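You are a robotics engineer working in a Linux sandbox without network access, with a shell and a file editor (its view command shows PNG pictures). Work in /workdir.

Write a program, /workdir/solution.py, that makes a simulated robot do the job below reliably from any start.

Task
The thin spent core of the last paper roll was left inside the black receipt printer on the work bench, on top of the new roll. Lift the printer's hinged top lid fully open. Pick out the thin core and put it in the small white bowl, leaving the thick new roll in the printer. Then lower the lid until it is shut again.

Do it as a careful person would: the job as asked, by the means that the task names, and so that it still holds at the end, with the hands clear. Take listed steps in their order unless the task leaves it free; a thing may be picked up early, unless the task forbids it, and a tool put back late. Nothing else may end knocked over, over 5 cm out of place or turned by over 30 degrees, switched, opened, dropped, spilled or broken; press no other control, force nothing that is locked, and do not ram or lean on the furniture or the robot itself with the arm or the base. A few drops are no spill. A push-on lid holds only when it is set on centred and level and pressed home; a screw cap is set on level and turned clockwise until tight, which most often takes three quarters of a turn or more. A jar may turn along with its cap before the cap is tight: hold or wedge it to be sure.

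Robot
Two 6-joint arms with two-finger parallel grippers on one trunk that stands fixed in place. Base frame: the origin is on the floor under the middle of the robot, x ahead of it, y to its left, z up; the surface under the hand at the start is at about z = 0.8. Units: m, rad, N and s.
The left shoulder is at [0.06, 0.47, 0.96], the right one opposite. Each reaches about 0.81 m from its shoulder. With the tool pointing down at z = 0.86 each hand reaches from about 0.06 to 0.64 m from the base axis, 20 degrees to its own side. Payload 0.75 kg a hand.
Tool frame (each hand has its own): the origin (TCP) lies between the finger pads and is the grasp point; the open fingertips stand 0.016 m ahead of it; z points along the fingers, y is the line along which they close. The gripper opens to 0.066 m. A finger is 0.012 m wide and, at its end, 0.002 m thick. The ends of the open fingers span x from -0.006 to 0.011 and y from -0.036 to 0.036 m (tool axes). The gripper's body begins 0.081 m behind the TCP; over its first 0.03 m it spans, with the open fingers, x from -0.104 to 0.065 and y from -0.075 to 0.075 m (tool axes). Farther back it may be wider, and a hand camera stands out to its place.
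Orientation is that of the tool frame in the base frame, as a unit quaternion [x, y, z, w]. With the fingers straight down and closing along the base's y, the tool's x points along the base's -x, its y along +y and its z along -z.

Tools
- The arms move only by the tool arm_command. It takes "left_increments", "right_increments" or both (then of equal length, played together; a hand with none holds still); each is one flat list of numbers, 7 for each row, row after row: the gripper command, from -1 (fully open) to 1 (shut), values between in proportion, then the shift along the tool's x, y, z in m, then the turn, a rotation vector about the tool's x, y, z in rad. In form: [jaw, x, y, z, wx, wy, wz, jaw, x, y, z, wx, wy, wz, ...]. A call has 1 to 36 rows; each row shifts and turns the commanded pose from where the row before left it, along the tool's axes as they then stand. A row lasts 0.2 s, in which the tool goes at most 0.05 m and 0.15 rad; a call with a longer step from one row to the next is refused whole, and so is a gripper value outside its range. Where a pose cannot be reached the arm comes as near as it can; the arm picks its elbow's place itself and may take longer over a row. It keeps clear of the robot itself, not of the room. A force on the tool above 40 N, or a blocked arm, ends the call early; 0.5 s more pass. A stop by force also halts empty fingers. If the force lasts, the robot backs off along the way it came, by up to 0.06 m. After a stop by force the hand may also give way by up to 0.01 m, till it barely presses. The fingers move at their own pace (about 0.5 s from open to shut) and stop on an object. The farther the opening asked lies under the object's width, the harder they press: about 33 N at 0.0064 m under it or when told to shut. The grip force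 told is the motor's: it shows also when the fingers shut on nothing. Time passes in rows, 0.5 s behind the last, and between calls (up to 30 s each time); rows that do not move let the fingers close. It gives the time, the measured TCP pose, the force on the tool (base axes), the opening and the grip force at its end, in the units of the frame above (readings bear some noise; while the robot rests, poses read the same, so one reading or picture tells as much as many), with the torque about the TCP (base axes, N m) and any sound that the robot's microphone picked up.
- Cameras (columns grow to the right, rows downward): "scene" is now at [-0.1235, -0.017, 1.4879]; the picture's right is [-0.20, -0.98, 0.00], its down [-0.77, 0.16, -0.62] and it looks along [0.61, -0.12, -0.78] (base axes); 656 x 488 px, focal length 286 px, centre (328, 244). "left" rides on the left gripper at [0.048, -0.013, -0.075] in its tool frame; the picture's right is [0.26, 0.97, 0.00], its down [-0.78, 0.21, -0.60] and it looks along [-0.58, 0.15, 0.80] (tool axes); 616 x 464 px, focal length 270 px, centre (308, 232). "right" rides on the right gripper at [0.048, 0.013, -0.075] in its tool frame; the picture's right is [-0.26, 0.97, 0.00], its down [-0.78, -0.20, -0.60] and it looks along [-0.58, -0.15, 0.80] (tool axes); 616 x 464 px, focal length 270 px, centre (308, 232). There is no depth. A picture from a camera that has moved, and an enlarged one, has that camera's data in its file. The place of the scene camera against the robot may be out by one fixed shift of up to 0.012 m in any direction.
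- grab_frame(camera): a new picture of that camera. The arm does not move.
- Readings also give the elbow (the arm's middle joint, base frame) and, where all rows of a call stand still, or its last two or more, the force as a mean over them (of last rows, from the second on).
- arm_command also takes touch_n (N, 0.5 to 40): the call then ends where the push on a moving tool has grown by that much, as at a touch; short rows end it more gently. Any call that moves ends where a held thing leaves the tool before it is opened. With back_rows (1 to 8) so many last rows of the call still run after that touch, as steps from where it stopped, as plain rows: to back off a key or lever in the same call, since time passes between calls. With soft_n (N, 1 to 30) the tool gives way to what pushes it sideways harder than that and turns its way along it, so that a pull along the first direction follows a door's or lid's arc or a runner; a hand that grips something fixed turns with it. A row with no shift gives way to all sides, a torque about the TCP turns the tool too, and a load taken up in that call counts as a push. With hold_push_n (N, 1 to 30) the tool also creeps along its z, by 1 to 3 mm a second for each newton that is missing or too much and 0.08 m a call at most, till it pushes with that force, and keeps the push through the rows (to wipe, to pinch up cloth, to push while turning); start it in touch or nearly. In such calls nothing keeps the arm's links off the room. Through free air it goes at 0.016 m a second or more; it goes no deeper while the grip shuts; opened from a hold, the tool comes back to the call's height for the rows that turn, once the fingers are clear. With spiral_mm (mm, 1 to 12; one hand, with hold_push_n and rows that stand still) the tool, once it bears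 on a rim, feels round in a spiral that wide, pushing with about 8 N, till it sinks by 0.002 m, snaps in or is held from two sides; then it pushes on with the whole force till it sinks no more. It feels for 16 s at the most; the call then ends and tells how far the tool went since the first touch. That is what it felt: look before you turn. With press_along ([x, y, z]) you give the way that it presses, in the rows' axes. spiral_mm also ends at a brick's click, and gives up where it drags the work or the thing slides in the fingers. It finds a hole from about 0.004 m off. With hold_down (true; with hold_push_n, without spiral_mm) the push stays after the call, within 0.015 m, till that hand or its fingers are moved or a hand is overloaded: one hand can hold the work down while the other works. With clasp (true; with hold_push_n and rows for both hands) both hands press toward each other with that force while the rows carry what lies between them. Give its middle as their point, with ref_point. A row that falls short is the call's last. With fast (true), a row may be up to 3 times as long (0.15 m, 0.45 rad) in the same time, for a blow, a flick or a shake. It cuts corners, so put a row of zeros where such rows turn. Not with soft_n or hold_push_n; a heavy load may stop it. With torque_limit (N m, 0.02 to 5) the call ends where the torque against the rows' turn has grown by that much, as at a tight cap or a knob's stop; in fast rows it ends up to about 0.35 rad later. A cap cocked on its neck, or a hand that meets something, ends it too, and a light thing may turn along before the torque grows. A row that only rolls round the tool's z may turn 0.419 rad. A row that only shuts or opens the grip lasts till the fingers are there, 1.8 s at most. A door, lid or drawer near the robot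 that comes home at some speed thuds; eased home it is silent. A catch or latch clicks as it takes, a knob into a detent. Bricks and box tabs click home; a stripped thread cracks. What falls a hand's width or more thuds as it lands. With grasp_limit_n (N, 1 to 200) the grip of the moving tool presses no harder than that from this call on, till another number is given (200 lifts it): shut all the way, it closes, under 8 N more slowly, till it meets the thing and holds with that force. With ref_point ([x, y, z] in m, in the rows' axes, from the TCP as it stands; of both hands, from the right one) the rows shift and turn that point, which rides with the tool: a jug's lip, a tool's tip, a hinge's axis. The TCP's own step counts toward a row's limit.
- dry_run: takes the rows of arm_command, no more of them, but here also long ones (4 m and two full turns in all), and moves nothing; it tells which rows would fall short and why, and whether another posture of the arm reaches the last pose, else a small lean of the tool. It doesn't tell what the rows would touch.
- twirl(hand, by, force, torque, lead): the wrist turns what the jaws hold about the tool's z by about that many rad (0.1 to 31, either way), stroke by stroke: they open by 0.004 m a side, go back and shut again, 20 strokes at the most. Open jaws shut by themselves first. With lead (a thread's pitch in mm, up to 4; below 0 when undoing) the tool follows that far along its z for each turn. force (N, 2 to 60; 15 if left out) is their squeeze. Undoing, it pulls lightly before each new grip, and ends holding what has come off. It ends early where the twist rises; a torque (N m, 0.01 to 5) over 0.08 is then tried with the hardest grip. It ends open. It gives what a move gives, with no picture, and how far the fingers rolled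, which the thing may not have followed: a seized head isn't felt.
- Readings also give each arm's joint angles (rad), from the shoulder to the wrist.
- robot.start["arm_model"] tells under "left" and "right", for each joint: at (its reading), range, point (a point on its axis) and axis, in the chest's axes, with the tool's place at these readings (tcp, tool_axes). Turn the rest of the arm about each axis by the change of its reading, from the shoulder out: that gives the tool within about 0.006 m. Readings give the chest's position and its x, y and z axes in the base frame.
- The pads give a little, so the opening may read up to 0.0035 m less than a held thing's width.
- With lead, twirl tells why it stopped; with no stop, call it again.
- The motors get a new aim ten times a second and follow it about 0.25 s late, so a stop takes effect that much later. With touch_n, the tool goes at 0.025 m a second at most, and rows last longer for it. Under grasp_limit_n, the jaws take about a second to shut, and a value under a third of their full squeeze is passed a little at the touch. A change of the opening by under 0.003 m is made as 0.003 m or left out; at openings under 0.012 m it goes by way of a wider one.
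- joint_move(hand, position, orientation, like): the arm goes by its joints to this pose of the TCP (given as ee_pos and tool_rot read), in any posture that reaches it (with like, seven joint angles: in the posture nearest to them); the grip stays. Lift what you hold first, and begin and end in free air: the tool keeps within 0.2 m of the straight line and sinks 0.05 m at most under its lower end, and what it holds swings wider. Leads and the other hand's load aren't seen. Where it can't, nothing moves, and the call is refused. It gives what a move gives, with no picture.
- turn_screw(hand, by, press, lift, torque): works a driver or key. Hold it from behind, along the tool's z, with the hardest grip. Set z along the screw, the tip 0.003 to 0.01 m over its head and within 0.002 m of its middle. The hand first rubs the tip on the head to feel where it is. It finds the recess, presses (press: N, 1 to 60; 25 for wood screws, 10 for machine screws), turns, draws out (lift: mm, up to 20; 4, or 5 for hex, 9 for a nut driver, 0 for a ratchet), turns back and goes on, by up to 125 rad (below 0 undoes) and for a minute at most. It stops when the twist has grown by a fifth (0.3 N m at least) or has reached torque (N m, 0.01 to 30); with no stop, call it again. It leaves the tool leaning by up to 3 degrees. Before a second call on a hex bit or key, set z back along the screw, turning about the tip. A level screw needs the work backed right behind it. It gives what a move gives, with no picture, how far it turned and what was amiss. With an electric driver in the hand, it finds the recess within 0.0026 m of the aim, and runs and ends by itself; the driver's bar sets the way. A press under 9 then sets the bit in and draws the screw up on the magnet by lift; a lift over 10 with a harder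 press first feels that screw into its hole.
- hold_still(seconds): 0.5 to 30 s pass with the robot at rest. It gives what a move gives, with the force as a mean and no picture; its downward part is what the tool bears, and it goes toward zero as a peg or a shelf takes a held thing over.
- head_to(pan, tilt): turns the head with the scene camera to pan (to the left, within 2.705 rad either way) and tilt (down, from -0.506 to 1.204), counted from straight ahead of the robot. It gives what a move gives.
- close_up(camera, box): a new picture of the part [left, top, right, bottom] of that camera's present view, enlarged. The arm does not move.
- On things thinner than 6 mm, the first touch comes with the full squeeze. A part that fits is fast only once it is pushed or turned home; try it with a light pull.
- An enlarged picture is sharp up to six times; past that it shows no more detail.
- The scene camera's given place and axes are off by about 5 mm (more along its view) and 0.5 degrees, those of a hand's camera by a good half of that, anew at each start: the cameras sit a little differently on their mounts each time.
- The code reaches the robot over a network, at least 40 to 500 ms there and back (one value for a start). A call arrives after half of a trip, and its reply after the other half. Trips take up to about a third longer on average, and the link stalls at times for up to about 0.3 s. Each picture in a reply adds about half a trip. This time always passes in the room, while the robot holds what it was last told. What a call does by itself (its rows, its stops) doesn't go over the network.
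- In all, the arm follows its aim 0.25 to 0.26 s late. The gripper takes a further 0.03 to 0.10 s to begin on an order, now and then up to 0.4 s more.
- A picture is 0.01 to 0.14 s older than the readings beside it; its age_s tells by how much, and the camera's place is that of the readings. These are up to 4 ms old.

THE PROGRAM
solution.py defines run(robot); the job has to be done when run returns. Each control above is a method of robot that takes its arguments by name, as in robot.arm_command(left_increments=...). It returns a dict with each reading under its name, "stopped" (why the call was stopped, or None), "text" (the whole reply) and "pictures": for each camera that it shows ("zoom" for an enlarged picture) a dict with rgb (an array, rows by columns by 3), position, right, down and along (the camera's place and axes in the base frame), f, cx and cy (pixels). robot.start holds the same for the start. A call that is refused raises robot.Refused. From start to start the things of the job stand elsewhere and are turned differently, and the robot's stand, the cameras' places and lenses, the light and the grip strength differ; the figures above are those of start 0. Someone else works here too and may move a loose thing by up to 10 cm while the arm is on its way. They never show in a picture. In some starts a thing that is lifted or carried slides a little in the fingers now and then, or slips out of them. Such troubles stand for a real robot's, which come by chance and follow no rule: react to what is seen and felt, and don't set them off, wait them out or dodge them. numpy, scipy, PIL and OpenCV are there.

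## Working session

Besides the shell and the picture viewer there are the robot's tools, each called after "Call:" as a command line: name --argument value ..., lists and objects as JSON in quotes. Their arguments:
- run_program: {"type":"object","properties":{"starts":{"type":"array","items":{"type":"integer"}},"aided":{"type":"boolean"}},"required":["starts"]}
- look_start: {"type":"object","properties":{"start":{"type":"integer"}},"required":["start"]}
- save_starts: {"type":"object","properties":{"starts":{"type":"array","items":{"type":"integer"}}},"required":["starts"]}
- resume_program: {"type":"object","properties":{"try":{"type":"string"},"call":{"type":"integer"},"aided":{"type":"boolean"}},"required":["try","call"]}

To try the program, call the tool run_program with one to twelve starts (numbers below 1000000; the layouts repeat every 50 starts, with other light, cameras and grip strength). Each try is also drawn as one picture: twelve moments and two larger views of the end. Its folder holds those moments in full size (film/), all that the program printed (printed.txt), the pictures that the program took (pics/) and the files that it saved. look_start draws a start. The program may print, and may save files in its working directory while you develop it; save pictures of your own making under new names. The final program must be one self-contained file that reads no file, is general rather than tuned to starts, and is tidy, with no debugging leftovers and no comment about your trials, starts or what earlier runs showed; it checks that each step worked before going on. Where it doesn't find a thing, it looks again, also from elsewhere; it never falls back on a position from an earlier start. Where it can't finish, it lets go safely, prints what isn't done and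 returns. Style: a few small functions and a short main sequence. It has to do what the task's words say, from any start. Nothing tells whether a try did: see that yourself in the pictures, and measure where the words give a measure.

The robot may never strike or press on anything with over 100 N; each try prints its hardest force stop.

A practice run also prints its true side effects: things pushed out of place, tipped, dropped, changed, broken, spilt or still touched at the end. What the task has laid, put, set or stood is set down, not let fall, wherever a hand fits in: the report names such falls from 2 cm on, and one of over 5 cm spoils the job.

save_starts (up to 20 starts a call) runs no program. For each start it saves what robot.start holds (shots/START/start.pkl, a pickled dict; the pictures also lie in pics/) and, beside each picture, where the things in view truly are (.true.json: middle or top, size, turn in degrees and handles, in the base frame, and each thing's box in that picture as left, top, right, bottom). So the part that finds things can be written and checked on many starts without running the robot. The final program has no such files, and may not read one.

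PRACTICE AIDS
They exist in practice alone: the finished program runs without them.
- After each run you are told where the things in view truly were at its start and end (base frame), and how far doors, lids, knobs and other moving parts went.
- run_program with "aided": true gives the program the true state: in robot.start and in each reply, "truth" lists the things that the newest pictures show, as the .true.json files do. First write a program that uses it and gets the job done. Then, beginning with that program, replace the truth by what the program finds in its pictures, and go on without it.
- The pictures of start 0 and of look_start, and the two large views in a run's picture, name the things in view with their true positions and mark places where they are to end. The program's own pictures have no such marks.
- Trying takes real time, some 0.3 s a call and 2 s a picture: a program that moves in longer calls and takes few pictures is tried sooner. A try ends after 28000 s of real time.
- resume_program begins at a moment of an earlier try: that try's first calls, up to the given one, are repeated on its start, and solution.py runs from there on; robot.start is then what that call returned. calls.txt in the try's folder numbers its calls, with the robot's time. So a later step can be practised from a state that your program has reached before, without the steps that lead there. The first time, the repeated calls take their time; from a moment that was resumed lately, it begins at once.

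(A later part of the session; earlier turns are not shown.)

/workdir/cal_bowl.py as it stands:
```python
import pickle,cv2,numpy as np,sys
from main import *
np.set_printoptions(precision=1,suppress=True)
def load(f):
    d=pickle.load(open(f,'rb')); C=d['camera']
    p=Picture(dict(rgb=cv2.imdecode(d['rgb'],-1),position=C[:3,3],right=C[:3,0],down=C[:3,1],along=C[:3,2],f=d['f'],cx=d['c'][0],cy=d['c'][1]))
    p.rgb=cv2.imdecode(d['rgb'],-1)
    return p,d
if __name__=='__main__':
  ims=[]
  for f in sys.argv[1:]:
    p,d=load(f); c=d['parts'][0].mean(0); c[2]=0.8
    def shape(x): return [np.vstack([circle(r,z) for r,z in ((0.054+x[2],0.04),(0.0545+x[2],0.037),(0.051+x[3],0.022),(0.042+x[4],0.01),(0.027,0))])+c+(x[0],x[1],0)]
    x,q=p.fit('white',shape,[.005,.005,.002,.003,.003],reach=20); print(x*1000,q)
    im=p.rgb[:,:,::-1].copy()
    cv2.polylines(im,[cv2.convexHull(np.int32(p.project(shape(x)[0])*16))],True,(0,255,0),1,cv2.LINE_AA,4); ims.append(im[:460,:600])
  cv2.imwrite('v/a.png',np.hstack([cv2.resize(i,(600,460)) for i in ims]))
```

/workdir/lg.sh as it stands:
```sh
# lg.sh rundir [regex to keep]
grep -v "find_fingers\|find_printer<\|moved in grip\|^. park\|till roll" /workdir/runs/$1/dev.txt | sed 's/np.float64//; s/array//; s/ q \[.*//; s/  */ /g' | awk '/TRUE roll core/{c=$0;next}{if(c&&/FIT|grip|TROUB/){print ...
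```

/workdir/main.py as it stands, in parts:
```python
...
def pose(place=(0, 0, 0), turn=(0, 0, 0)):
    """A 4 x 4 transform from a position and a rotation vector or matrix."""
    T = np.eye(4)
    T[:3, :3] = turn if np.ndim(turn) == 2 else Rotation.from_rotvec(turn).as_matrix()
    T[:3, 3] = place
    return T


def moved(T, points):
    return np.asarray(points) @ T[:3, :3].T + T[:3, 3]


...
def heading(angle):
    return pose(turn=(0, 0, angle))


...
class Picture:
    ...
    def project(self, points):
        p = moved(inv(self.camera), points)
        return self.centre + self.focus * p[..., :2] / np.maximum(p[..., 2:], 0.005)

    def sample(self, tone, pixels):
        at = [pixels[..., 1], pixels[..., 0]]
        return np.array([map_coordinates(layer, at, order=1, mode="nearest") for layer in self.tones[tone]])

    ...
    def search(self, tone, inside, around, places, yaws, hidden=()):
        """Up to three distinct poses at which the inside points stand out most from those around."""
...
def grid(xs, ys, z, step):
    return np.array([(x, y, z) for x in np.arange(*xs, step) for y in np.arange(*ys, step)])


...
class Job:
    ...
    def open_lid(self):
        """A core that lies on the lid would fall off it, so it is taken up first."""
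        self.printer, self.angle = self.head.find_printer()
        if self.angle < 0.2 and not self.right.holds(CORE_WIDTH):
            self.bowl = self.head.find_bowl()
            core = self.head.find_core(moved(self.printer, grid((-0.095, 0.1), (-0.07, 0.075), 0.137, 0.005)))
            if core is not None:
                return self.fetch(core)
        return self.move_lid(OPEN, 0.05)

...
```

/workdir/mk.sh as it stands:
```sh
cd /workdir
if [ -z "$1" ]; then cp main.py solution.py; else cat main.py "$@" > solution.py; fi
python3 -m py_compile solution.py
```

Call:
run_program --starts '[104,110,107,109,113,102,101]' --aided true

```text
start 104: the program ran to its end; ended at 212 s after 153 calls; force stops 0; side effects: none; picture: runs/021_start104/film.png
truly, at the start (base frame, m): receipt printer paper lid middle [0.474, 0.15, 0.912], turned to -0.0 degrees (shut 0.0, open 95.0); spent roll core middle [0.4, 0.15, 0.94], turned -90.0 degrees; small bowl middle [0.399, -0.021, 0.821], turned 82.0 degrees; receipt printer middle [0.45, 0.15, 0.861], turned -90.0 degrees; leather strap middle [0.515, -0.55, 0.802], turned -92.0 degrees; ribbon bracelet middle [0.525, 0.39, 0.811], turned -90.0 degrees; corded bracelet middle [0.55, -0.34, 0.808], turned -90.0 degrees
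truly, at the end (base frame, m): receipt printer paper lid middle [0.471, 0.153, 0.912], turned to -0.0 degrees (shut 0.0, open 95.0); spent roll core middle [0.338, -0.059, 0.828], turned -90.0 degrees; small bowl middle [0.336, -0.061, 0.821], turned 86.0 degrees; ribbon bracelet middle [0.525, 0.39, 0.811], turned -90.0 degrees; leather strap middle [0.515, -0.55, 0.802], turned -92.0 degrees; corded bracelet middle [0.55, -0.34, 0.808], turned -90.0 degrees; receipt printer middle [0.447, 0.153, 0.861], turned -90.0 degrees; sponge middle [0.55, 0.55, 0.816]; leather strap middle [0.57, -0.53, 0.802], turned -90.0 degrees; box lid middle [0.642, 0.36, 0.832], turned -86.0 degrees; press lever middle [0.749, -0.364, 1.098], turned to -0.0 degrees (shut 0.0, open 63.0)
truly, parts that move: receipt printer paper lid turns from 0 (shut) to 95 (open) degrees: -0 at the start, -0 to 95 on the way, -0 at the end; brown fob key ring turns from -120 (shut) to 120 (open) degrees: -0.1 at the start, -0.1 to -0.1 on the way, -0.1 at the end; brown fob rivet slides from 0 (shut) to 3 (open) mm: 0 at the start, 0 to 0 on the way, 0 at the end; teal fob key ring turns from -120 (shut) to 120 (open) degrees: -0.1 at the start, -0.1 to -0.1 on the way, -0.1 at the end; teal fob rivet slides from 0 (shut) to 3 (open) mm: 0 at the start, 0 to 0 on the way, 0 at the end; press lever turns from 0 (shut) to 63 (open) degrees: -0 at the start, -0 to -0 on the way, -0 at the end
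fault: ('r', 'make_way', 1, 0.25)
Trying again: the right arm was stopped on its way
Done: the core is in the bowl and the lid is shut.

start 110: the program ran to its end; ended at 238 s after 166 calls; force stops 0; side effects: none; picture: runs/021_start110/film.png
truly, at the start (base frame, m): receipt printer paper lid middle [0.474, 0.1, 0.912], turned to -0.0 degrees (shut 0.0, open 95.0); spent roll core middle [0.4, 0.1, 0.94], turned -90.0 degrees; small bowl middle [0.361, -0.207, 0.821], turned 164.0 degrees; receipt printer middle [0.45, 0.1, 0.861], turned -90.0 degrees; care card middle [0.535, -0.072, 0.801], turned -90.0 degrees
truly, at the end (base frame, m): receipt printer paper lid middle [0.471, 0.106, 0.912], turned to -0.0 degrees (shut 0.0, open 95.0); spent roll core middle [0.361, -0.207, 0.828], turned -90.0 degrees; small bowl middle [0.361, -0.207, 0.821], turned 164.0 degrees; ribbon bracelet middle [0.525, 0.34, 0.811], turned -90.0 degrees; corded bracelet middle [0.55, -0.39, 0.808], turned -90.0 degrees; sponge middle [0.55, 0.5, 0.816]; leather strap middle [0.515, -0.6, 0.802], turned -92.0 degrees; leather strap middle [0.57, -0.58, 0.802], turned -90.0 degrees; receipt printer middle [0.448, 0.106, 0.861], turned -91.0 degrees
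truly, parts that move: receipt printer paper lid turns from 0 (shut) to 95 (open) degrees: -0 at the start, -0 to 95 on the way, -0 at the end; tool drawer slides from 0 (shut) to 320 (open) mm: 0 at the start, 0 to 0 on the way, 0 at the end; burnisher switch turns from 0 (shut) to 60 (open) degrees: 0 at the start, 0 to 0 on the way, 0 at the end; burnishing wheel turns from 0 (shut) to 360 (open) degrees: -0 at the start, -0 to -0 on the way, -0 at the end; brown fob key ring turns from -120 (shut) to 120 (open) degrees: -0.1 at the start, -0.1 to -0.1 on the way, -0.1 at the end; brown fob rivet slides from 0 (shut) to 3 (open) mm: 0 at the start, 0 to 0 on the way, 0 at the end; teal fob key ring turns from -120 (shut) to 120 (open) degrees: -0.1 at the start, -0.1 to -0.1 on the way, -0.1 at the end; teal fob rivet slides from 0 (shut) to 3 (open) mm: 0 at the start, 0 to 0 on the way, 0 at the end
fault: ('r', 'make_way', 1, 1.0)
Trying again: the right arm was stopped on its way
Trying again: the right hand does not see the core where it was
Done: the core is in the bowl and the lid is shut.

start 107: the program ran to its end; ended at 237 s after 155 calls; force stops 0; side effects: none; picture: runs/021_start107/film.png
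truly, at the start (base frame, m): receipt printer paper lid middle [0.474, 0.15, 0.912], turned to -0.0 degrees (shut 0.0, open 95.0); spent roll core middle [0.4, 0.15, 0.94], turned -90.0 degrees; small bowl middle [0.392, -0.156, 0.821], turned -177.0 degrees; receipt printer middle [0.45, 0.15, 0.861], turned -90.0 degrees; care card middle [0.535, -0.022, 0.801], turned -90.0 degrees
truly, at the end (base frame, m): receipt printer paper lid middle [0.469, 0.149, 0.912], turned to -0.0 degrees (shut 0.0, open 95.0); spent roll core middle [0.394, -0.155, 0.828], turned 89.0 degrees; small bowl middle [0.392, -0.156, 0.821], turned -177.0 degrees; ribbon bracelet middle [0.525, 0.39, 0.811], turned -90.0 degrees; sponge middle [0.55, 0.55, 0.816]; leather strap middle [0.515, -0.55, 0.802], turned -92.0 degrees; receipt printer middle [0.445, 0.149, 0.861], turned -91.0 degrees; leather strap middle [0.57, -0.53, 0.802], turned -90.0 degrees; corded bracelet middle [0.55, -0.34, 0.808], turned -90.0 degrees; box lid middle [0.642, 0.36, 0.832], turned -86.0 degrees
truly, parts that move: receipt printer paper lid turns from 0 (shut) to 95 (open) degrees: -0 at the start, -0 to 95 on the way, -0 at the end; burnisher switch turns from 0 (shut) to 60 (open) degrees: 0 at the start, 0 to 0 on the way, 0 at the end; burnishing wheel turns from 0 (shut) to 360 (open) degrees: -0 at the start, -0 to -0 on the way, -0 at the end; press ram slides from 0 (shut) to 30 (open) mm: 0 at the start, 0 to 0 on the way, 0 at the end; brown fob key ring turns from -120 (shut) to 120 (open) degrees: -0.1 at the start, -0.1 to -0.1 on the way, -0.1 at the end; teal fob rivet slides from 0 (shut) to 3 (open) mm: 0 at the start, 0 to 0 on the way, 0 at the end; teal fob key ring turns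 from -120 (shut) to 120 (open) degrees: -0.1 at the start, -0.1 to -0.1 on the way, -0.1 at the end; brown fob rivet slides from 0 (shut) to 3 (open) mm: 0 at the start, 0 to 0 on the way, 0 at the end
fault: ('r', 'lay_in_bowl', 1, 1.0)
Trying again: the right arm was stopped on its way
Done: the core is in the bowl and the lid is shut.

start 109: the program ran to its end; ended at 172 s after 116 calls; force stops 0; side effects: none; picture: runs/021_start109/film.png
truly, at the start (base frame, m): receipt printer paper lid middle [0.474, 0.15, 0.912], turned to -0.0 degrees (shut 0.0, open 95.0); spent roll core middle [0.4, 0.15, 0.94], turned -90.0 degrees; small bowl middle [0.476, -0.15, 0.821], turned 175.0 degrees; receipt printer middle [0.45, 0.15, 0.861], turned -90.0 degrees; leather strap middle [0.515, -0.55, 0.802], turned -92.0 degrees; corded bracelet middle [0.55, -0.34, 0.808], turned -90.0 degrees
truly, at the end (base frame, m): receipt printer paper lid middle [0.466, 0.147, 0.912], turned to -0.0 degrees (shut 0.0, open 95.0); spent roll core middle [0.478, -0.152, 0.828], turned -89.0 degrees; small bowl middle [0.476, -0.151, 0.821], turned 176.0 degrees; ribbon bracelet middle [0.525, 0.39, 0.811], turned -90.0 degrees; sponge middle [0.55, 0.55, 0.816]; leather strap middle [0.515, -0.55, 0.802], turned -92.0 degrees; corded bracelet middle [0.55, -0.34, 0.808], turned -90.0 degrees; receipt printer middle [0.442, 0.148, 0.861], turned -91.0 degrees; leather strap middle [0.57, -0.53, 0.802], turned -90.0 degrees; box lid middle [0.642, 0.36, 0.832], turned -86.0 degrees; gift box middle [0.642, 0.36, 0.816], turned -86.0 degrees
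truly, parts that move: receipt printer paper lid turns from 0 (shut) to 95 (open) degrees: -0 at the start, -0 to 95 on the way, -0 at the end; burnishing wheel turns from 0 (shut) to 360 (open) degrees: -0 at the start, -0 to -0 on the way, -0 at the end; tool drawer slides from 0 (shut) to 320 (open) mm: 0 at the start, 0 to 0 on the way, 0 at the end; burnisher switch turns from 0 (shut) to 60 (open) degrees: 0 at the start, 0 to 0 on the way, 0 at the end; press ram slides from 0 (shut) to 30 (open) mm: 0 at the start, 0 to 0 on the way, 0 at the end; brown fob key ring turns from -120 (shut) to 120 (open) degrees: -0.1 at the start, -0.1 to -0.1 on the way, -0.1 at the end; teal fob rivet slides from 0 (shut) to 3 (open) mm: 0 at the start, 0 to 0 on the way, 0 at the end; teal fob key ring turns from -120 (shut) to 120 (open) degrees: -0.1 at the start, -0.1 to -0.1 on the way, -0.1 at the end
fault: ('r', 'lay_core', 1, 1.0)
Done: the core is in the bowl and the lid is shut.

start 113: the program ran to its end; ended at 163 s after 112 calls; force stops 0; side effects: none; picture: runs/021_start113/film.png
truly, at the start (base frame, m): receipt printer paper lid middle [0.474, 0.1, 0.912], turned to -0.0 degrees (shut 0.0, open 95.0); spent roll core middle [0.4, 0.1, 0.94], turned -90.0 degrees; small bowl middle [0.415, -0.29, 0.821], turned -163.0 degrees; receipt printer middle [0.45, 0.1, 0.861], turned -90.0 degrees; care card middle [0.535, -0.072, 0.801], turned -90.0 degrees
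truly, at the end (base frame, m): receipt printer paper lid middle [0.475, 0.1, 0.912], turned to -0.0 degrees (shut 0.0, open 95.0); spent roll core middle [0.415, -0.288, 0.828], turned -87.0 degrees; small bowl middle [0.415, -0.29, 0.821], turned -163.0 degrees; ribbon bracelet middle [0.525, 0.34, 0.811], turned -90.0 degrees; sponge middle [0.55, 0.5, 0.816]; corded bracelet middle [0.55, -0.39, 0.808], turned -90.0 degrees; leather strap middle [0.515, -0.6, 0.802], turned -92.0 degrees; leather strap middle [0.57, -0.58, 0.802], turned -90.0 degrees
truly, parts that move: receipt printer paper lid turns from 0 (shut) to 95 (open) degrees: -0 at the start, -0 to 95 on the way, -0 at the end; tool drawer slides from 0 (shut) to 320 (open) mm: 0 at the start, 0 to 0 on the way, 0 at the end; burnisher switch turns from 0 (shut) to 60 (open) degrees: 0 at the start, 0 to 0 on the way, 0 at the end; burnishing wheel turns from 0 (shut) to 360 (open) degrees: -0 at the start, -0 to -0 on the way, -0 at the end; brown fob rivet slides from 0 (shut) to 3 (open) mm: 0 at the start, 0 to 0 on the way, 0 at the end; brown fob key ring turns from -120 (shut) to 120 (open) degrees: -0.1 at the start, -0.1 to -0.1 on the way, -0.1 at the end; teal fob rivet slides from 0 (shut) to 3 (open) mm: 0 at the start, 0 to 0 on the way, 0 at the end; teal fob key ring turns from -120 (shut) to 120 (open) degrees: -0.1 at the start, -0.1 to -0.1 on the way, -0.1 at the end
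fault: ('l', 'swing_lid', 6, 0.5)
Trying again: the lid's tab is not in the left hand
Done: the core is in the bowl and the lid is shut.

start 102: the program ran to its end; ended at 212 s after 154 calls; force stops 0; side effects: none; picture: runs/021_start102/film.png
truly, at the start (base frame, m): receipt printer paper lid middle [0.524, 0.2, 0.912], turned to -0.0 degrees (shut 0.0, open 95.0); spent roll core middle [0.45, 0.2, 0.94], turned -90.0 degrees; small bowl middle [0.408, -0.119, 0.821], turned -19.0 degrees; receipt printer middle [0.5, 0.2, 0.861], turned -90.0 degrees; leather strap middle [0.565, -0.5, 0.802], turned -92.0 degrees
truly, at the end (base frame, m): receipt printer paper lid middle [0.518, 0.203, 0.912], turned to -0.0 degrees (shut 0.0, open 95.0); spent roll core middle [0.408, -0.121, 0.828], turned 89.0 degrees; small bowl middle [0.408, -0.119, 0.821], turned -19.0 degrees; receipt printer middle [0.494, 0.203, 0.861], turned -91.0 degrees; ribbon bracelet middle [0.575, 0.44, 0.811], turned -90.0 degrees; leather strap middle [0.565, -0.5, 0.802], turned -92.0 degrees
truly, parts that move: receipt printer paper lid turns from 0 (shut) to 95 (open) degrees: -0 at the start, -0 to 93 on the way, -0 at the end; tag drawer slides from 0 (shut) to 320 (open) mm: 0 at the start, 0 to 0 on the way, 0 at the end; brown fob key ring turns from -120 (shut) to 120 (open) degrees: -0.1 at the start, -0.1 to -0.1 on the way, -0.1 at the end; teal fob key ring turns from -120 (shut) to 120 (open) degrees: -0.1 at the start, -0.1 to -0.1 on the way, -0.1 at the end; strap drawer slides from 0 (shut) to 320 (open) mm: 0 at the start, 0 to 0 on the way, 0 at the end; brown fob rivet slides from 0 (shut) to 3 (open) mm: 0 at the start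, 0 to 0 on the way, 0 at the end; teal fob rivet slides from 0 (shut) to 3 (open) mm: 0 at the start, 0 to 0 on the way, 0 at the end; tool drawer slides from 0 (shut) to 320 (open) mm: 0 at the start, 0 to 0 on the way, 0 at the end
fault: ('l', 'make_way', 1, 0.4)
Trying again: the left arm was stopped on its way
Done: the core is in the bowl and the lid is shut.

start 101: the program ran to its end; ended at 256 s after 175 calls; force stops 0; side effects: none; picture: runs/021_start101/film.png
truly, at the start (base frame, m): receipt printer paper lid middle [0.474, 0.2, 0.912], turned to -0.0 degrees (shut 0.0, open 95.0); spent roll core middle [0.4, 0.2, 0.94], turned -90.0 degrees; small bowl middle [0.293, -0.06, 0.821], turned -88.0 degrees; receipt printer middle [0.45, 0.2, 0.861], turned -90.0 degrees; leather strap middle [0.515, -0.5, 0.802], turned -92.0 degrees; leather strap middle [0.57, -0.48, 0.802], turned -90.0 degrees
truly, at the end (base frame, m): receipt printer paper lid middle [0.475, 0.199, 0.912], turned to -0.0 degrees (shut 0.0, open 95.0); spent roll core middle [0.293, -0.059, 0.828], turned 92.0 degrees; small bowl middle [0.293, -0.06, 0.821], turned -88.0 degrees; ribbon bracelet middle [0.525, 0.44, 0.811], turned -90.0 degrees; receipt printer middle [0.451, 0.199, 0.861], turned -90.0 degrees; leather strap middle [0.515, -0.5, 0.802], turned -92.0 degrees; sponge middle [0.55, 0.6, 0.816]; leather strap middle [0.57, -0.48, 0.802], turned -90.0 degrees; corded bracelet middle [0.55, -0.29, 0.808], turned -90.0 degrees; box lid middle [0.642, 0.41, 0.832], turned -86.0 degrees; gift box middle [0.642, 0.41, 0.816], turned -86.0 degrees
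truly, parts that move: receipt printer paper lid turns from 0 (shut) to 95 (open) degrees: -0 at the start, -0 to 95 on the way, -0 at the end; brown fob key ring turns from -120 (shut) to 120 (open) degrees: -0.1 at the start, -0.1 to -0.1 on the way, -0.1 at the end; teal fob key ring turns from -120 (shut) to 120 (open) degrees: -0.1 at the start, -0.1 to -0.1 on the way, -0.1 at the end; teal fob rivet slides from 0 (shut) to 3 (open) mm: 0 at the start, 0 to 0 on the way, 0 at the end; brown fob rivet slides from 0 (shut) to 3 (open) mm: 0 at the start, 0 to 0 on the way, 0 at the end; burnishing wheel turns from 0 (shut) to 360 (open) degrees: -0 at the start, -0 to -0 on the way, -0 at the end
fault: ('l', 'take_core', 1, 1.0)
Trying again: the left arm was stopped on its way
Done: the core is in the bowl and the lid is shut.
```

```bash
cd /workdir; bash lg.sh 021_start104 | grep -B3 -A6 "TRUE small bowl" | cut -c1-130 | tail -24; for d in runs/01[67]* runs/02*; do awk -v r=$(basename $d) '/TRUE  paper lid/{a=$4; if(a>m)m=a} /find_printer \(/{e=$NF; if(e>60 && !seen){printf "%s max %s rest %s est %s | ",substr(r,10),m,a,e; seen=1}}' $d/dev.txt; done; echo; bash lg.sh 021_start102 'swing|paper lid|pinch|FIT.*black' | head -22 | cut -c1-130
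```

```text
r close_in t118 to [0.26 0.03 0.894] err [-1. 0.8 -2.4] rot [ 1.6 0.3 -2. ] w 0.0459 F [ -3. -18. -0.]
 FIT 30 sight<close_in any share 0.97 x [-0.5 -9.6 -1.5 25.2 19.2 14.2]
 TRUE small bowl ([0.336, -0.061, 0.821], 86.0, 0)
r close_in t121 to [0.302 0.042 0.866] err [-0.1 -0.4 1.4] rot [-0. 0.4 -0.5] w 0.0459 F [ -5. -19. 2.]
 FIT 31 sight<close_in any share 0.95 x [-1.8 0.3 1.7 -1.2 5.5 -1.7]
r close_in t123 to [0.319 0.046 0.841] err [ 0.4 -0.3 0.1] rot [-0.4 -0.2 0.7] w 0.0459 F [ -6. -19. 4.]
 FIT 32 sight<close_in any share 0.92 x [-0.1 0. 1.2 0.8 4.6 0.6]
r take_core t125 to [0.322 0.047 0.825] err [-0.2 0.3 0.9] rot [ 0.1 0.1 -0. ] w 0.0459 F [ -5. -15. 5.]
 grip [(0.0653, 0.1), (0.0218, 9.8)]
--
 FIT 39 sight<close_in white share 0.94 x [ 1.6 -0.7 0.3 -6.8 -6.4 1.7]
r lay_core t152 to [ 0.326 -0.066 0.873] err [ 1.3 -0.2 2.8] rot [ 0.3 -0.1 0.2] w 0.0218 F [2. 0. 7.]
r lay_core t153 to [ 0.326 -0.066 0.873] err [0.8 0.2 1.4] rot [-0. -0.3 0.4] w 0.0218 F [ 0. -2. 5.]
 TRUE small bowl ([0.336, -0.06, 0.821], 86.0, 0)
r lay_core t156 to [ 0.326 -0.066 0.843] err [0.7 1.6 2.6] rot [ 0.4 -0.4 -0.2] w 0.0218 F [4. 2. 7.]
 TRUE roll core ([0.338, -0.057, 0.833], -90.0, 86)
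 grip [(0.0653, 0.1), (0.0317, 0.0)]
 TRUE small bowl ([0.336, -0.061, 0.821], 86.0, 0)
r lay_core t160 to [ 0.326 -0.066 0.903] err [ 0.4 1.5 -0.4] rot [-0. -0. -0.5] w 0.0317 F [ -1. -2. -10.]
 TRUE roll core ([0.338, -0.059, 0.828], -90.0, 87)
 grip [(0.0653, 0.1), (0.0657, 0.0)]
 FIT 41 find_white<find_bowl white share 0.28 x [-29.4 -17.8 -0.3 0. ]
 FIT 42 find_white<find_bowl white share 0.90 x [-8.4 4.7 1.5 0. ]
 find_bowl (([ 0.3256, -0.0573, 0.8015]), (0.0)) 
19 max 95.0 rest 95.0 est 94.7 | 50 max 95.0 rest 95.0 est 94.8 | 52 max 94.5 rest 94.5 est 94.4 | 53 max 94.6 rest 94.6 est 94.3 | 55 max 95.0 rest 92.4 est 92.3 | 57 max 95.0 rest 95.0 est 94.1 | 59 max 95.0 rest 93.3 est 94.6 | 62 max 95.0 rest 94.3 est 93.2 | 64 max 95.0 rest 93.3 est 94.0 | 69 max 95.0 rest 94.9 est 93.5 | 59 max 95.0 rest 92.5 est 93.8 | 64 max 95.0 rest 93.0 est 93.9 | 100 max 95.0 rest 92.4 est 91.9 | 108 max 95.0 rest 95.0 est 94.9 | 111 max 95.0 rest 95.0 est 95.3 | 101 max 95.0 rest 95.0 est 94.3 | 102 max 93.0 rest 92.9 est 94.0 | 104 max 95.0 rest 95.0 est 95.3 | 107 max 95.0 rest 94.9 est 94.7 | 109 max 95.0 rest 93.0 est 93.5 | 110 max 95.0 rest 95.0 est 95.3 | 113 max 95.0 rest 95.0 est 95.6 | 
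 TRUE paper lid -0.0
 FIT 18 sight<close_in black share 0.75 x [ 9.4 22. 4. -48.1 -17.7 -41.4]
 FIT 19 sight<close_in black share 0.80 x [ 0.1 -0. -0.4 2.5 3. -1.3]
 FIT 20 sight<close_in black share 0.68 x [ 1.8 -0.7 0.1 -2.6 -0. 8.1]
l pinch_tab t72 to [0.439 0.214 0.949] err [ 1. -0.9 -0.1] rot [0.1 0. 0.1] w 0.066 F [-8. 9. 1.]
l pinch_tab t74 to [0.439 0.214 0.934] err [ 2.6 -1.9 4.8] rot [-0.2 -0.8 -0.2] w 0.066 F [-1. -2. 7.]
 TRUE paper lid 0.1
 TRUE paper lid 15.9
l swing_lid t79 to [0.46 0.214 0.993] err [ -3.8 -1.6 -10.6] rot [ 0.8 1.1 -0.3] w 0.0496 F [-6. 2. -8.]
 TRUE paper lid 16.1
 TRUE paper lid 43.4
l swing_lid t83 to [0.506 0.214 1.039] err [-1. -1.4 0.3] rot [-0.4 0.3 0.2] w 0.0496 F [-13. 13. -2.]
 TRUE paper lid 43.5
 TRUE paper lid 68.3
l swing_lid t87 to [0.568 0.214 1.062] err [-1.1 -0.6 5.4] rot [-1.3 -0.1 0.7] w 0.0496 F [-14. 9. 1.]
 TRUE paper lid 68.4
 TRUE paper lid 93.0
l swing_lid t90 to [0.633 0.214 1.057] err [-0.2 -0.3 10.5] rot [-0.8 -0.9 0.2] w 0.0496 F [-14. 10. 1.]
 TRUE paper lid 92.9
 FIT 45 sight<close_in black share 0.86 x [ 8.6 22.4 7. -37. 21.9 -29. ]
 FIT 46 sight<close_in black share 0.83 x [-1. -0.8 -1.2 -8. -8. -2.7]
 FIT 47 sight<close_in black share 0.85 x [ 0.1 -1.3 -2.4 5. 27.6 -1.7]
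```

```bash
cd /workdir && sed -i 's/return self.move_lid(OPEN, 0.05)/return self.move_lid(OPEN, 0.075)/' main.py && bash mk.sh dev.py fault.py && grep -c "0.075)$" main.py
```

```text
1
```

Call:
run_program --starts '[116,105,115,106,117,112]' --aided true

```text
start 116: the program ran to its end; ended at 257 s after 171 calls; force stops 0; side effects: none; picture: runs/022_start116/film.png
truly, at the start (base frame, m): receipt printer paper lid middle [0.474, 0.1, 0.912], turned to -0.0 degrees (shut 0.0, open 95.0); spent roll core middle [0.4, 0.1, 0.94], turned -90.0 degrees; small bowl middle [0.301, -0.192, 0.821], turned -103.0 degrees; receipt printer middle [0.45, 0.1, 0.861], turned -90.0 degrees; leather strap middle [0.515, -0.6, 0.802], turned -92.0 degrees; corded bracelet middle [0.55, -0.39, 0.808], turned -90.0 degrees; ribbon bracelet middle [0.525, 0.34, 0.811], turned -90.0 degrees; receipt printer cord middle [0.59, 0.076, 0.836]
truly, at the end (base frame, m): receipt printer paper lid middle [0.478, 0.108, 0.912], turned to -0.0 degrees (shut 0.0, open 95.0); spent roll core middle [0.301, -0.19, 0.828], turned -90.0 degrees; small bowl middle [0.301, -0.192, 0.821], turned -103.0 degrees; ribbon bracelet middle [0.525, 0.34, 0.811], turned -90.0 degrees; sponge middle [0.55, 0.5, 0.816]; corded bracelet middle [0.55, -0.39, 0.808], turned -90.0 degrees; leather strap middle [0.515, -0.6, 0.802], turned -92.0 degrees; leather strap middle [0.57, -0.58, 0.802], turned -90.0 degrees; receipt printer middle [0.454, 0.11, 0.861], turned -95.0 degrees
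truly, parts that move: receipt printer paper lid turns from 0 (shut) to 95 (open) degrees: -0 at the start, -0 to 95 on the way, -0 at the end; press lever turns from 0 (shut) to 63 (open) degrees: -0 at the start, -0 to -0 on the way, -0 at the end; tool drawer slides from 0 (shut) to 320 (open) mm: 0 at the start, 0 to 0 on the way, 0 at the end; burnishing wheel turns from 0 (shut) to 360 (open) degrees: -0 at the start, -0 to -0 on the way, -0 at the end; burnisher switch turns from 0 (shut) to 60 (open) degrees: 0 at the start, 0 to 0 on the way, 0 at the end; press ram slides from 0 (shut) to 30 (open) mm: 0 at the start, 0 to 0 on the way, 0 at the end; brown fob rivet slides from 0 (shut) to 3 (open) mm: 0 at the start, 0 to 0 on the way, 0 at the end; brown fob key ring turns from -120 (shut) to 120 (open) degrees: -0.1 at the start, -0.1 to -0.1 on the way, -0.1 at the end
fault: ('r', 'lay_in_bowl', 1, 0.6)
Trying again: the right arm was stopped on its way
Done: the core is in the bowl and the lid is shut.

start 105: the program ran to its end; ended at 343 s after 200 calls; force stops 0; side effects: none; picture: runs/022_start105/film.png
truly, at the start (base frame, m): receipt printer paper lid middle [0.474, 0.2, 0.912], turned to -0.0 degrees (shut 0.0, open 95.0); spent roll core middle [0.4, 0.2, 0.94], turned -90.0 degrees; small bowl middle [0.296, -0.091, 0.821], turned 4.0 degrees; receipt printer middle [0.45, 0.2, 0.861], turned -90.0 degrees; leather strap middle [0.515, -0.5, 0.802], turned -92.0 degrees; leather strap middle [0.57, -0.48, 0.802], turned -90.0 degrees
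truly, at the end (base frame, m): receipt printer paper lid middle [0.471, 0.204, 0.912], turned to -0.0 degrees (shut 0.0, open 95.0); spent roll core middle [0.295, -0.089, 0.828], turned -88.0 degrees; small bowl middle [0.296, -0.091, 0.821], turned 4.0 degrees; ribbon bracelet middle [0.525, 0.44, 0.811], turned -90.0 degrees; receipt printer middle [0.448, 0.205, 0.861], turned -91.0 degrees; leather strap middle [0.515, -0.5, 0.802], turned -92.0 degrees; sponge middle [0.55, 0.6, 0.816]; leather strap middle [0.57, -0.48, 0.802], turned -90.0 degrees; corded bracelet middle [0.55, -0.29, 0.808], turned -90.0 degrees; box lid middle [0.642, 0.41, 0.832], turned -86.0 degrees
truly, parts that move: receipt printer paper lid turns from 0 (shut) to 95 (open) degrees: -0 at the start, -0 to 95 on the way, -0 at the end; brown fob key ring turns from -120 (shut) to 120 (open) degrees: -0.1 at the start, -0.1 to -0.1 on the way, -0.1 at the end; teal fob key ring turns from -120 (shut) to 120 (open) degrees: -0.1 at the start, -0.1 to -0.1 on the way, -0.1 at the end; brown fob rivet slides from 0 (shut) to 3 (open) mm: 0 at the start, 0 to 0 on the way, 0 at the end; teal fob rivet slides from 0 (shut) to 3 (open) mm: 0 at the start, 0 to 0 on the way, 0 at the end; tag drawer slides from 0 (shut) to 320 (open) mm: 0 at the start, 0 to 0 on the way, 0 at the end; burnishing wheel turns from 0 (shut) to 360 (open) degrees: -0 at the start, -0 to -0 on the way, -0 at the end; tool drawer slides from 0 (shut) to 320 (open) mm: 0 at the start, 0 to 0 on the way, 0 at the end
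fault: ('l', 'make_way', 1, 0.15)
Trying again: the left arm was stopped on its way
Done: the core is in the bowl and the lid is shut.

start 115: the program ran to its end; ended at 334 s after 214 calls; force stops 0; side effects: none; picture: runs/022_start115/film.png
truly, at the start (base frame, m): receipt printer paper lid middle [0.474, 0.15, 0.912], turned to -0.0 degrees (shut 0.0, open 95.0); spent roll core middle [0.4, 0.15, 0.94], turned -90.0 degrees; small bowl middle [0.387, -0.234, 0.821], turned -59.0 degrees; receipt printer middle [0.45, 0.15, 0.861], turned -90.0 degrees; leather strap middle [0.515, -0.55, 0.802], turned -92.0 degrees; receipt printer cord middle [0.59, 0.126, 0.836]; corded bracelet middle [0.55, -0.34, 0.808], turned -90.0 degrees
truly, at the end (base frame, m): receipt printer paper lid middle [0.469, 0.156, 0.912], turned to -0.0 degrees (shut 0.0, open 95.0); spent roll core middle [0.387, -0.234, 0.828], turned 89.0 degrees; small bowl middle [0.387, -0.234, 0.821], turned -59.0 degrees; ribbon bracelet middle [0.525, 0.39, 0.811], turned -90.0 degrees; leather strap middle [0.515, -0.55, 0.802], turned -92.0 degrees; corded bracelet middle [0.55, -0.34, 0.808], turned -90.0 degrees; receipt printer middle [0.445, 0.156, 0.861], turned -91.0 degrees; sponge middle [0.55, 0.55, 0.816]; leather strap middle [0.57, -0.53, 0.802], turned -90.0 degrees
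truly, parts that move: receipt printer paper lid turns from 0 (shut) to 95 (open) degrees: -0 at the start, -0 to 95 on the way, -0 at the end; brown fob key ring turns from -120 (shut) to 120 (open) degrees: -0.1 at the start, -0.1 to -0.1 on the way, -0.1 at the end; teal fob key ring turns from -120 (shut) to 120 (open) degrees: -0.1 at the start, -0.1 to -0.1 on the way, -0.1 at the end; brown fob rivet slides from 0 (shut) to 3 (open) mm: 0 at the start, 0 to 0 on the way, 0 at the end; tool drawer slides from 0 (shut) to 320 (open) mm: 0 at the start, 0 to 0 on the way, 0 at the end; burnisher switch turns from 0 (shut) to 60 (open) degrees: 0 at the start, 0 to 0 on the way, 0 at the end; burnishing wheel turns from 0 (shut) to 360 (open) degrees: -0 at the start, -0 to -0 on the way, -0 at the end; press ram slides from 0 (shut) to 30 (open) mm: 0 at the start, 0 to 0 on the way, 0 at the end
fault: ('l', 'swing_lid', 3, 0.5)
Trying again: the lid's tab is not in the left hand
Trying again: the core is not in sight
Done: the core is in the bowl and the lid is shut.

start 106: the program ran to its end; ended at 261 s after 153 calls; force stops 0; side effects: none; picture: runs/022_start106/film.png
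truly, at the start (base frame, m): receipt printer paper lid middle [0.474, 0.15, 0.912], turned to -0.0 degrees (shut 0.0, open 95.0); spent roll core middle [0.4, 0.15, 0.94], turned -90.0 degrees; small bowl middle [0.256, -0.139, 0.821], turned 2.0 degrees; receipt printer middle [0.45, 0.15, 0.861], turned -90.0 degrees; leather strap middle [0.515, -0.55, 0.802], turned -92.0 degrees; receipt printer cord middle [0.59, 0.126, 0.836]
truly, at the end (base frame, m): receipt printer paper lid middle [0.472, 0.151, 0.912], turned to -0.0 degrees (shut 0.0, open 95.0); spent roll core middle [0.254, -0.139, 0.828], turned -90.0 degrees; small bowl middle [0.256, -0.139, 0.821], turned 2.0 degrees; ribbon bracelet middle [0.525, 0.39, 0.811], turned -90.0 degrees; sponge middle [0.55, 0.55, 0.816]; leather strap middle [0.515, -0.55, 0.802], turned -92.0 degrees; corded bracelet middle [0.55, -0.34, 0.808], turned -90.0 degrees; leather strap middle [0.57, -0.53, 0.802], turned -90.0 degrees; receipt printer middle [0.449, 0.151, 0.861], turned -91.0 degrees; box lid middle [0.642, 0.36, 0.832], turned -86.0 degrees; press lever middle [0.749, -0.364, 1.098], turned to -0.0 degrees (shut 0.0, open 63.0)
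truly, parts that move: receipt printer paper lid turns from 0 (shut) to 95 (open) degrees: -0 at the start, -0 to 95 on the way, -0 at the end; brown fob key ring turns from -120 (shut) to 120 (open) degrees: -0.1 at the start, -0.1 to -0.1 on the way, -0.1 at the end; brown fob rivet slides from 0 (shut) to 3 (open) mm: 0 at the start, 0 to 0 on the way, 0 at the end; teal fob key ring turns from -120 (shut) to 120 (open) degrees: -0.1 at the start, -0.1 to -0.1 on the way, -0.1 at the end; teal fob rivet slides from 0 (shut) to 3 (open) mm: 0 at the start, 0 to 0 on the way, 0 at the end; tool drawer slides from 0 (shut) to 320 (open) mm: 0 at the start, 0 to 0 on the way, 0 at the end; burnishing wheel turns from 0 (shut) to 360 (open) degrees: -0 at the start, -0 to -0 on the way, -0 at the end; burnisher switch turns from 0 (shut) to 60 (open) degrees: 0 at the start, 0 to 0 on the way, 0 at the end
fault: ('r', 'make_way', 1, 0.12)
Trying again: the right arm was stopped on its way
Trying again: the right arm was stopped on its way
Done: the core is in the bowl and the lid is shut.

start 117: the program ran to its end; ended at 273 s after 152 calls; force stops 0; side effects: none; picture: runs/022_start117/film.png
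truly, at the start (base frame, m): receipt printer paper lid middle [0.524, 0.1, 0.912], turned to -0.0 degrees (shut 0.0, open 95.0); spent roll core middle [0.45, 0.1, 0.94], turned -90.0 degrees; small bowl middle [0.436, -0.258, 0.821], turned 89.0 degrees; receipt printer middle [0.5, 0.1, 0.861], turned -90.0 degrees
truly, at the end (base frame, m): receipt printer paper lid middle [0.52, 0.111, 0.912], turned to -0.0 degrees (shut 0.0, open 95.0); spent roll core middle [0.368, -0.24, 0.828], turned -90.0 degrees; small bowl middle [0.369, -0.241, 0.821], turned 91.0 degrees; ribbon bracelet middle [0.575, 0.34, 0.811], turned -90.0 degrees; corded bracelet middle [0.6, -0.39, 0.808], turned -90.0 degrees; sponge middle [0.6, 0.5, 0.816]; leather strap middle [0.565, -0.6, 0.802], turned -92.0 degrees
truly, parts that move: receipt printer paper lid turns from 0 (shut) to 95 (open) degrees: -0 at the start, -0 to 95 on the way, -0 at the end; tag drawer slides from 0 (shut) to 320 (open) mm: 0 at the start, 0 to 0 on the way, 0 at the end; strap drawer slides from 0 (shut) to 320 (open) mm: 0 at the start, 0 to 0 on the way, 0 at the end; press ram slides from 0 (shut) to 30 (open) mm: 0 at the start, 0 to 0 on the way, 0 at the end; brown fob key ring turns from -120 (shut) to 120 (open) degrees: -0.1 at the start, -0.1 to -0.1 on the way, -0.1 at the end; brown fob rivet slides from 0 (shut) to 3 (open) mm: 0 at the start, 0 to 0 on the way, 0 at the end; teal fob key ring turns from -120 (shut) to 120 (open) degrees: -0.1 at the start, -0.1 to -0.1 on the way, -0.1 at the end; teal fob rivet slides from 0 (shut) to 3 (open) mm: 0 at the start, 0 to 0 on the way, 0 at the end
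fault: ('r', 'make_way', 1, 0.35)
Trying again: the right arm was stopped on its way
Done: the core is in the bowl and the lid is shut.

start 112: the program ran to its end; ended at 355 s after 212 calls; force stops 0; side effects: none; picture: runs/022_start112/film.png
truly, at the start (base frame, m): receipt printer paper lid middle [0.474, 0.2, 0.912], turned to -0.0 degrees (shut 0.0, open 95.0); spent roll core middle [0.4, 0.2, 0.94], turned -90.0 degrees; small bowl middle [0.293, -0.05, 0.821], turned 105.0 degrees; receipt printer middle [0.45, 0.2, 0.861], turned -90.0 degrees; leather strap middle [0.515, -0.5, 0.802], turned -92.0 degrees; leather strap middle [0.57, -0.48, 0.802], turned -90.0 degrees
truly, at the end (base frame, m): receipt printer paper lid middle [0.473, 0.202, 0.912], turned to -0.0 degrees (shut 0.0, open 95.0); spent roll core middle [0.292, -0.048, 0.828], turned 89.0 degrees; small bowl middle [0.294, -0.049, 0.821], turned 107.0 degrees; receipt printer middle [0.449, 0.202, 0.861], turned -90.0 degrees; leather strap middle [0.515, -0.5, 0.802], turned -92.0 degrees; ribbon bracelet middle [0.525, 0.44, 0.811], turned -90.0 degrees; leather strap middle [0.57, -0.48, 0.802], turned -90.0 degrees; corded bracelet middle [0.55, -0.29, 0.808], turned -90.0 degrees; sponge middle [0.55, 0.6, 0.816]
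truly, parts that move: receipt printer paper lid turns from 0 (shut) to 95 (open) degrees: -0 at the start, -0 to 95 on the way, -0 at the end; brown fob key ring turns from -120 (shut) to 120 (open) degrees: -0.1 at the start, -0.1 to -0.1 on the way, -0.1 at the end; teal fob key ring turns from -120 (shut) to 120 (open) degrees: -0.1 at the start, -0.1 to -0.1 on the way, -0.1 at the end; brown fob rivet slides from 0 (shut) to 3 (open) mm: 0 at the start, 0 to 0 on the way, 0 at the end; teal fob rivet slides from 0 (shut) to 3 (open) mm: 0 at the start, 0 to 0 on the way, 0 at the end; burnishing wheel turns from 0 (shut) to 360 (open) degrees: -0 at the start, -0 to -0 on the way, -0 at the end; press ram slides from 0 (shut) to 30 (open) mm: 0 at the start, 0 to 0 on the way, 0 at the end; press lever turns from 0 (shut) to 63 (open) degrees: -0 at the start, -0 to -0 on the way, -0 at the end
fault: ('r', 'lay_in_bowl', 1, 0.5)
Trying again: the right arm was stopped on its way
Trying again: the right hand does not see the core where it was
Done: the core is in the bowl and the lid is shut.
```

```bash
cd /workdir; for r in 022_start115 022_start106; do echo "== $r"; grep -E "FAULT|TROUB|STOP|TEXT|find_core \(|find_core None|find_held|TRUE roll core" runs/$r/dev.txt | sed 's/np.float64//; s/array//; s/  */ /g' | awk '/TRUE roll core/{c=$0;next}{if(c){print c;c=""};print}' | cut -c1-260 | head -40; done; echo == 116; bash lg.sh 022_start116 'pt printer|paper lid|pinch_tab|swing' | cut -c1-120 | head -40
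```

```text
== 022_start115
 find_core (([0.4103, 0.1543, 0.9418]), (89.3)) 
 FIT 11 find_held<take_core any share 0.91 x [-0.1 0.1 1.6 -5.9 2.2]
 find_core None 
 TEXT heard: click
FAULT ('l', 'swing_lid', 3, 0.5) at [0.5003 0.152 1.0541]
TROUBLE the lid's tab is not in the left hand
 find_core None 
 find_core (([0.3512, 0.0065, 0.8121]), (0.9)) 
 FIT 41 find_held<take_core any share 0.81 x [ 0.2 -0.1 0.5 -7.6 -3.8]
 FIT 43 find_held<lay_in_bowl any share 0.96 x [-0.1 -0.1 0.9 -5.6 4.5]
 FIT 45 find_held<lay_in_bowl any share 0.90 x [ 0.1 0.1 -0.2 3.7 -1.1]
 find_core None 
TROUBLE the core is not in sight
 TEXT heard: click
== 022_start106
 find_core (([0.3946, 0.1431, 0.9409]), (90.1)) 
 FIT 11 find_held<take_core any share 0.79 x [-0.7 0. 0.7 -8.6 3.3]
FAULT ('r', 'make_way', 1, 0.12) at [0.3898 0.0824 0.9562]
TROUBLE the right arm was stopped on its way
STOPPED stopped in row 8 (right hand): the held thing left the tool; the commanded pose is now the measured one
 TEXT heard: thud
TROUBLE the right arm was stopped on its way
 find_core None 
 find_core (([ 0.3835, -0.0079, 0.8134]), (86.4)) 
 FIT 32 find_held<take_core any share 0.81 x [-1.4 0.1 0.8 -9.1 8.3]
 FIT 34 find_held<lay_in_bowl any share 0.88 x [-0.2 -0.2 1. 18.1 -9.3]
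 FIT 36 find_held<lay_in_bowl any share 0.92 x [ 1.4 0. 2.4 34.2 -0.7]
 TEXT heard: click
== 116
 TRUE paper lid -0.0
 TRUE pt printer ([0.45, 0.1, 0.861], -90.0, 0)
l pinch_tab t56 to [0.394 0.098 0.949] err [-1.5 0.5 -1. ] rot [ 0. 0.2 -0.1] w 0.066 F [-6. 12. 2.]
l pinch_tab t57 to [0.394 0.098 0.934] err [ 1.7 -0.5 5.8] rot [-0.3 -0.7 -0.2] w 0.066 F [-0. -3. 10.]
 TRUE paper lid 20.2
l swing_lid t62 to [0.415 0.098 0.993] err [-0.8 -0.6 -2.5] rot [ 0.4 0.2 -0.3] w 0.0497 F [-6. 4. -6.]
 TRUE paper lid 20.4
 TRUE paper lid 46.9
l swing_lid t66 to [0.462 0.098 1.04 ] err [0.2 0. 1. ] rot [ 0.1 -0. -0.2] w 0.0499 F [-11. 15. -3.]
 TRUE paper lid 47.0
 TRUE paper lid 71.9
l swing_lid t70 to [0.525 0.098 1.063] err [-0.7 0.3 2.5] rot [ 0.9 -0.1 -0.7] w 0.0499 F [-14. 14. -2.]
 TRUE paper lid 72.0
 TRUE paper lid 95.0
 TRUE pt printer ([0.452, 0.101, 0.863], -91.0, 1)
l swing_lid t74 to [0.591 0.098 1.056] err [0.4 0.1 5.4] rot [ 0.5 -0.5 -0.7] w 0.0494 F [-21. 19. -3.]
 TRUE paper lid 90.3
 TRUE pt printer ([0.451, 0.102, 0.861], -91.0, 0)
l pinch_tab t99 to [0.574 0.098 1.074] err [-0.5 0.2 -0.6] rot [0. 0.2 0.1] w 0.066 F [-13. 13. -3.]
l pinch_tab t101 to [0.574 0.098 1.062] err [ 0.2 -0.5 -1. ] rot [-0.4 0.2 0. ] w 0.066 F [ 2. -3. 7.]
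 TRUE paper lid 90.6
 TRUE pt printer ([0.451, 0.101, 0.861], -91.0, 0)
 TRUE paper lid 90.7
 TRUE paper lid 91.9
l swing_lid t106 to [0.577 0.098 1.061] err [ 1.6 0.2 -1.4] rot [0.1 0.2 0.2] w 0.0494 F [-15. 18. -7.]
 TRUE paper lid 92.0
 TRUE paper lid 94.0
l swing_lid t110 to [0.583 0.098 1.059] err [ 0.7 0.8 -1.4] rot [0. 0.3 0.1] w 0.0497 F [-16. 16. -5.]
 TRUE paper lid 94.1
 TRUE paper lid 95.0
 TRUE pt printer ([0.454, 0.104, 0.861], -93.0, 0)
l swing_lid t113 to [0.589 0.098 1.058] err [-0.3 -2.1 -0.1] rot [ 0.4 0.2 -0.4] w 0.0494 F [-21. 20. -0.]
 TRUE pt printer ([0.457, 0.108, 0.861], -95.0, 0)
l swing_lid t117 to [0.595 0.098 1.056] err [-1.8 -2.6 1.1] rot [ 0.5 0. -0.6] w 0.0494 F [-17. 13. -0.]
 TRUE paper lid 94.7
l pinch_tab t227 to [0.59 0.095 1.072] err [-0.2 1.3 -5.6] rot [0.3 0.5 0.4] w 0.0655 F [-16. 14. -4.]
l pinch_tab t228 to [0.59 0.095 1.072] err [ 1.2 -0.8 -2. ] rot [-0. 0.2 -0.2] w 0.0655 F [-8. 8. -6.]
l pinch_tab t229 to [0.59 0.095 1.072] err [ 1.5 -0.9 -0.4] rot [-0.4 0. 0.1] w 0.0655 F [-1. 4. -3.]
l pinch_tab t231 to [0.59 0.095 1.06 ] err [ 1. -0.1 -0.1] rot [-0. 0.2 0.1] w 0.0655 F [11. -9. 2.]
 TRUE paper lid 95.0
```

```bash
cd /workdir && sed -i 's/return self.move_lid(OPEN, 0.075)/return self.move_lid(OPEN, 0.06)/' main.py && cat > t_in.py <<'EOF'
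import numpy as np,glob,re,json,sys
from PIL import Image
from main import *
def pic(f):
    d=json.load(open(f[:-4]+'.json')); d=d.get('camera',d); d['rgb']=np.array(Image.open(f).convert('RGB')); return Picture(d),d
def score(p,bowl,length=.024,beside=.016):
    places = moved(bowl, grid((-0.016, 0.017), (-0.016, 0.017), 0.027, 0.004))
    axis = np.linspace(-length, length, 7)[:, None] * (1, 0, 0); around = np.vstack([axis + (0, beside, 0), axis - (0, beside, 0)]); best=-9
    for yaw in np.radians(range(0,180,12)):
        inner, outer = (p.sample('white', p.project(places[:, None] + moved(heading(yaw), q)))[0] for q in (axis, around))
        best=max(best,(np.percentile(inner, 25, axis=1) - np.percentile(outer, 70, axis=1).clip(np.median(outer))).max())
    return best
from cal_bowl import load
def cases():
  for run in sorted(glob.glob('runs/01[3-7]*')+glob.glob('runs/02*')):
    core=None; bowl=None; last=None
    for l in open(run+'/dev.txt'):
        m=re.search(r'TRUE\s+(roll core|small bowl) \(\[([^\]]*)\]',l)
        if m:
            v=np.array(eval(m[2]))
            if m[1]=='roll core': core=v
            else: bowl=v
        m=re.search(r'FIT (\d+) find_white<find_bowl',l)
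        if m: last=int(m[1])
        if l.strip().startswith('find_bowl'):
            p,d=load(f'{run}/fit{last:02d}.pkl'); P=d['parts'][0]; c=P.mean(0); c[2]=P[:,2].min()
            yield run[5:],last,p,pose(c),bool(np.hypot(*(core-bowl)[:2])<.03 and core[2]<.84)
if __name__=='__main__':
    R=[(inside,round(float(score(p,B)),2),r,n) for r,n,p,B,inside in cases()]
    print('in ',len([r for r in R if r[0]]),sorted(r[1:] for r in R if r[0])[:10]); print('out',len([r for r in R if not r[0]]),sorted(r[1:] for r in R if not r[0])[-6:])
EOF
python3 t_in.py
```

```text
in  41 [(0.21, '022_start115', 48), (0.21, '022_start115', 64), (0.23, '013_start12', 39), (0.23, '013_start14', 28), (0.24, '013_start8', 27), (0.25, '016_start55', 39), (0.26, '016_start69', 38), (0.27, '016_start59', 34), (0.27, '017_start59', 30), (0.27, '020_start100', 48)]
out 149 [(0.06, '022_start116', 6), (0.06, '022_start116', 27), (0.06, '022_start116', 38), (0.07, '013_start5', 16), (0.07, '013_start5', 32), (0.08, '013_start5', 6)]
```

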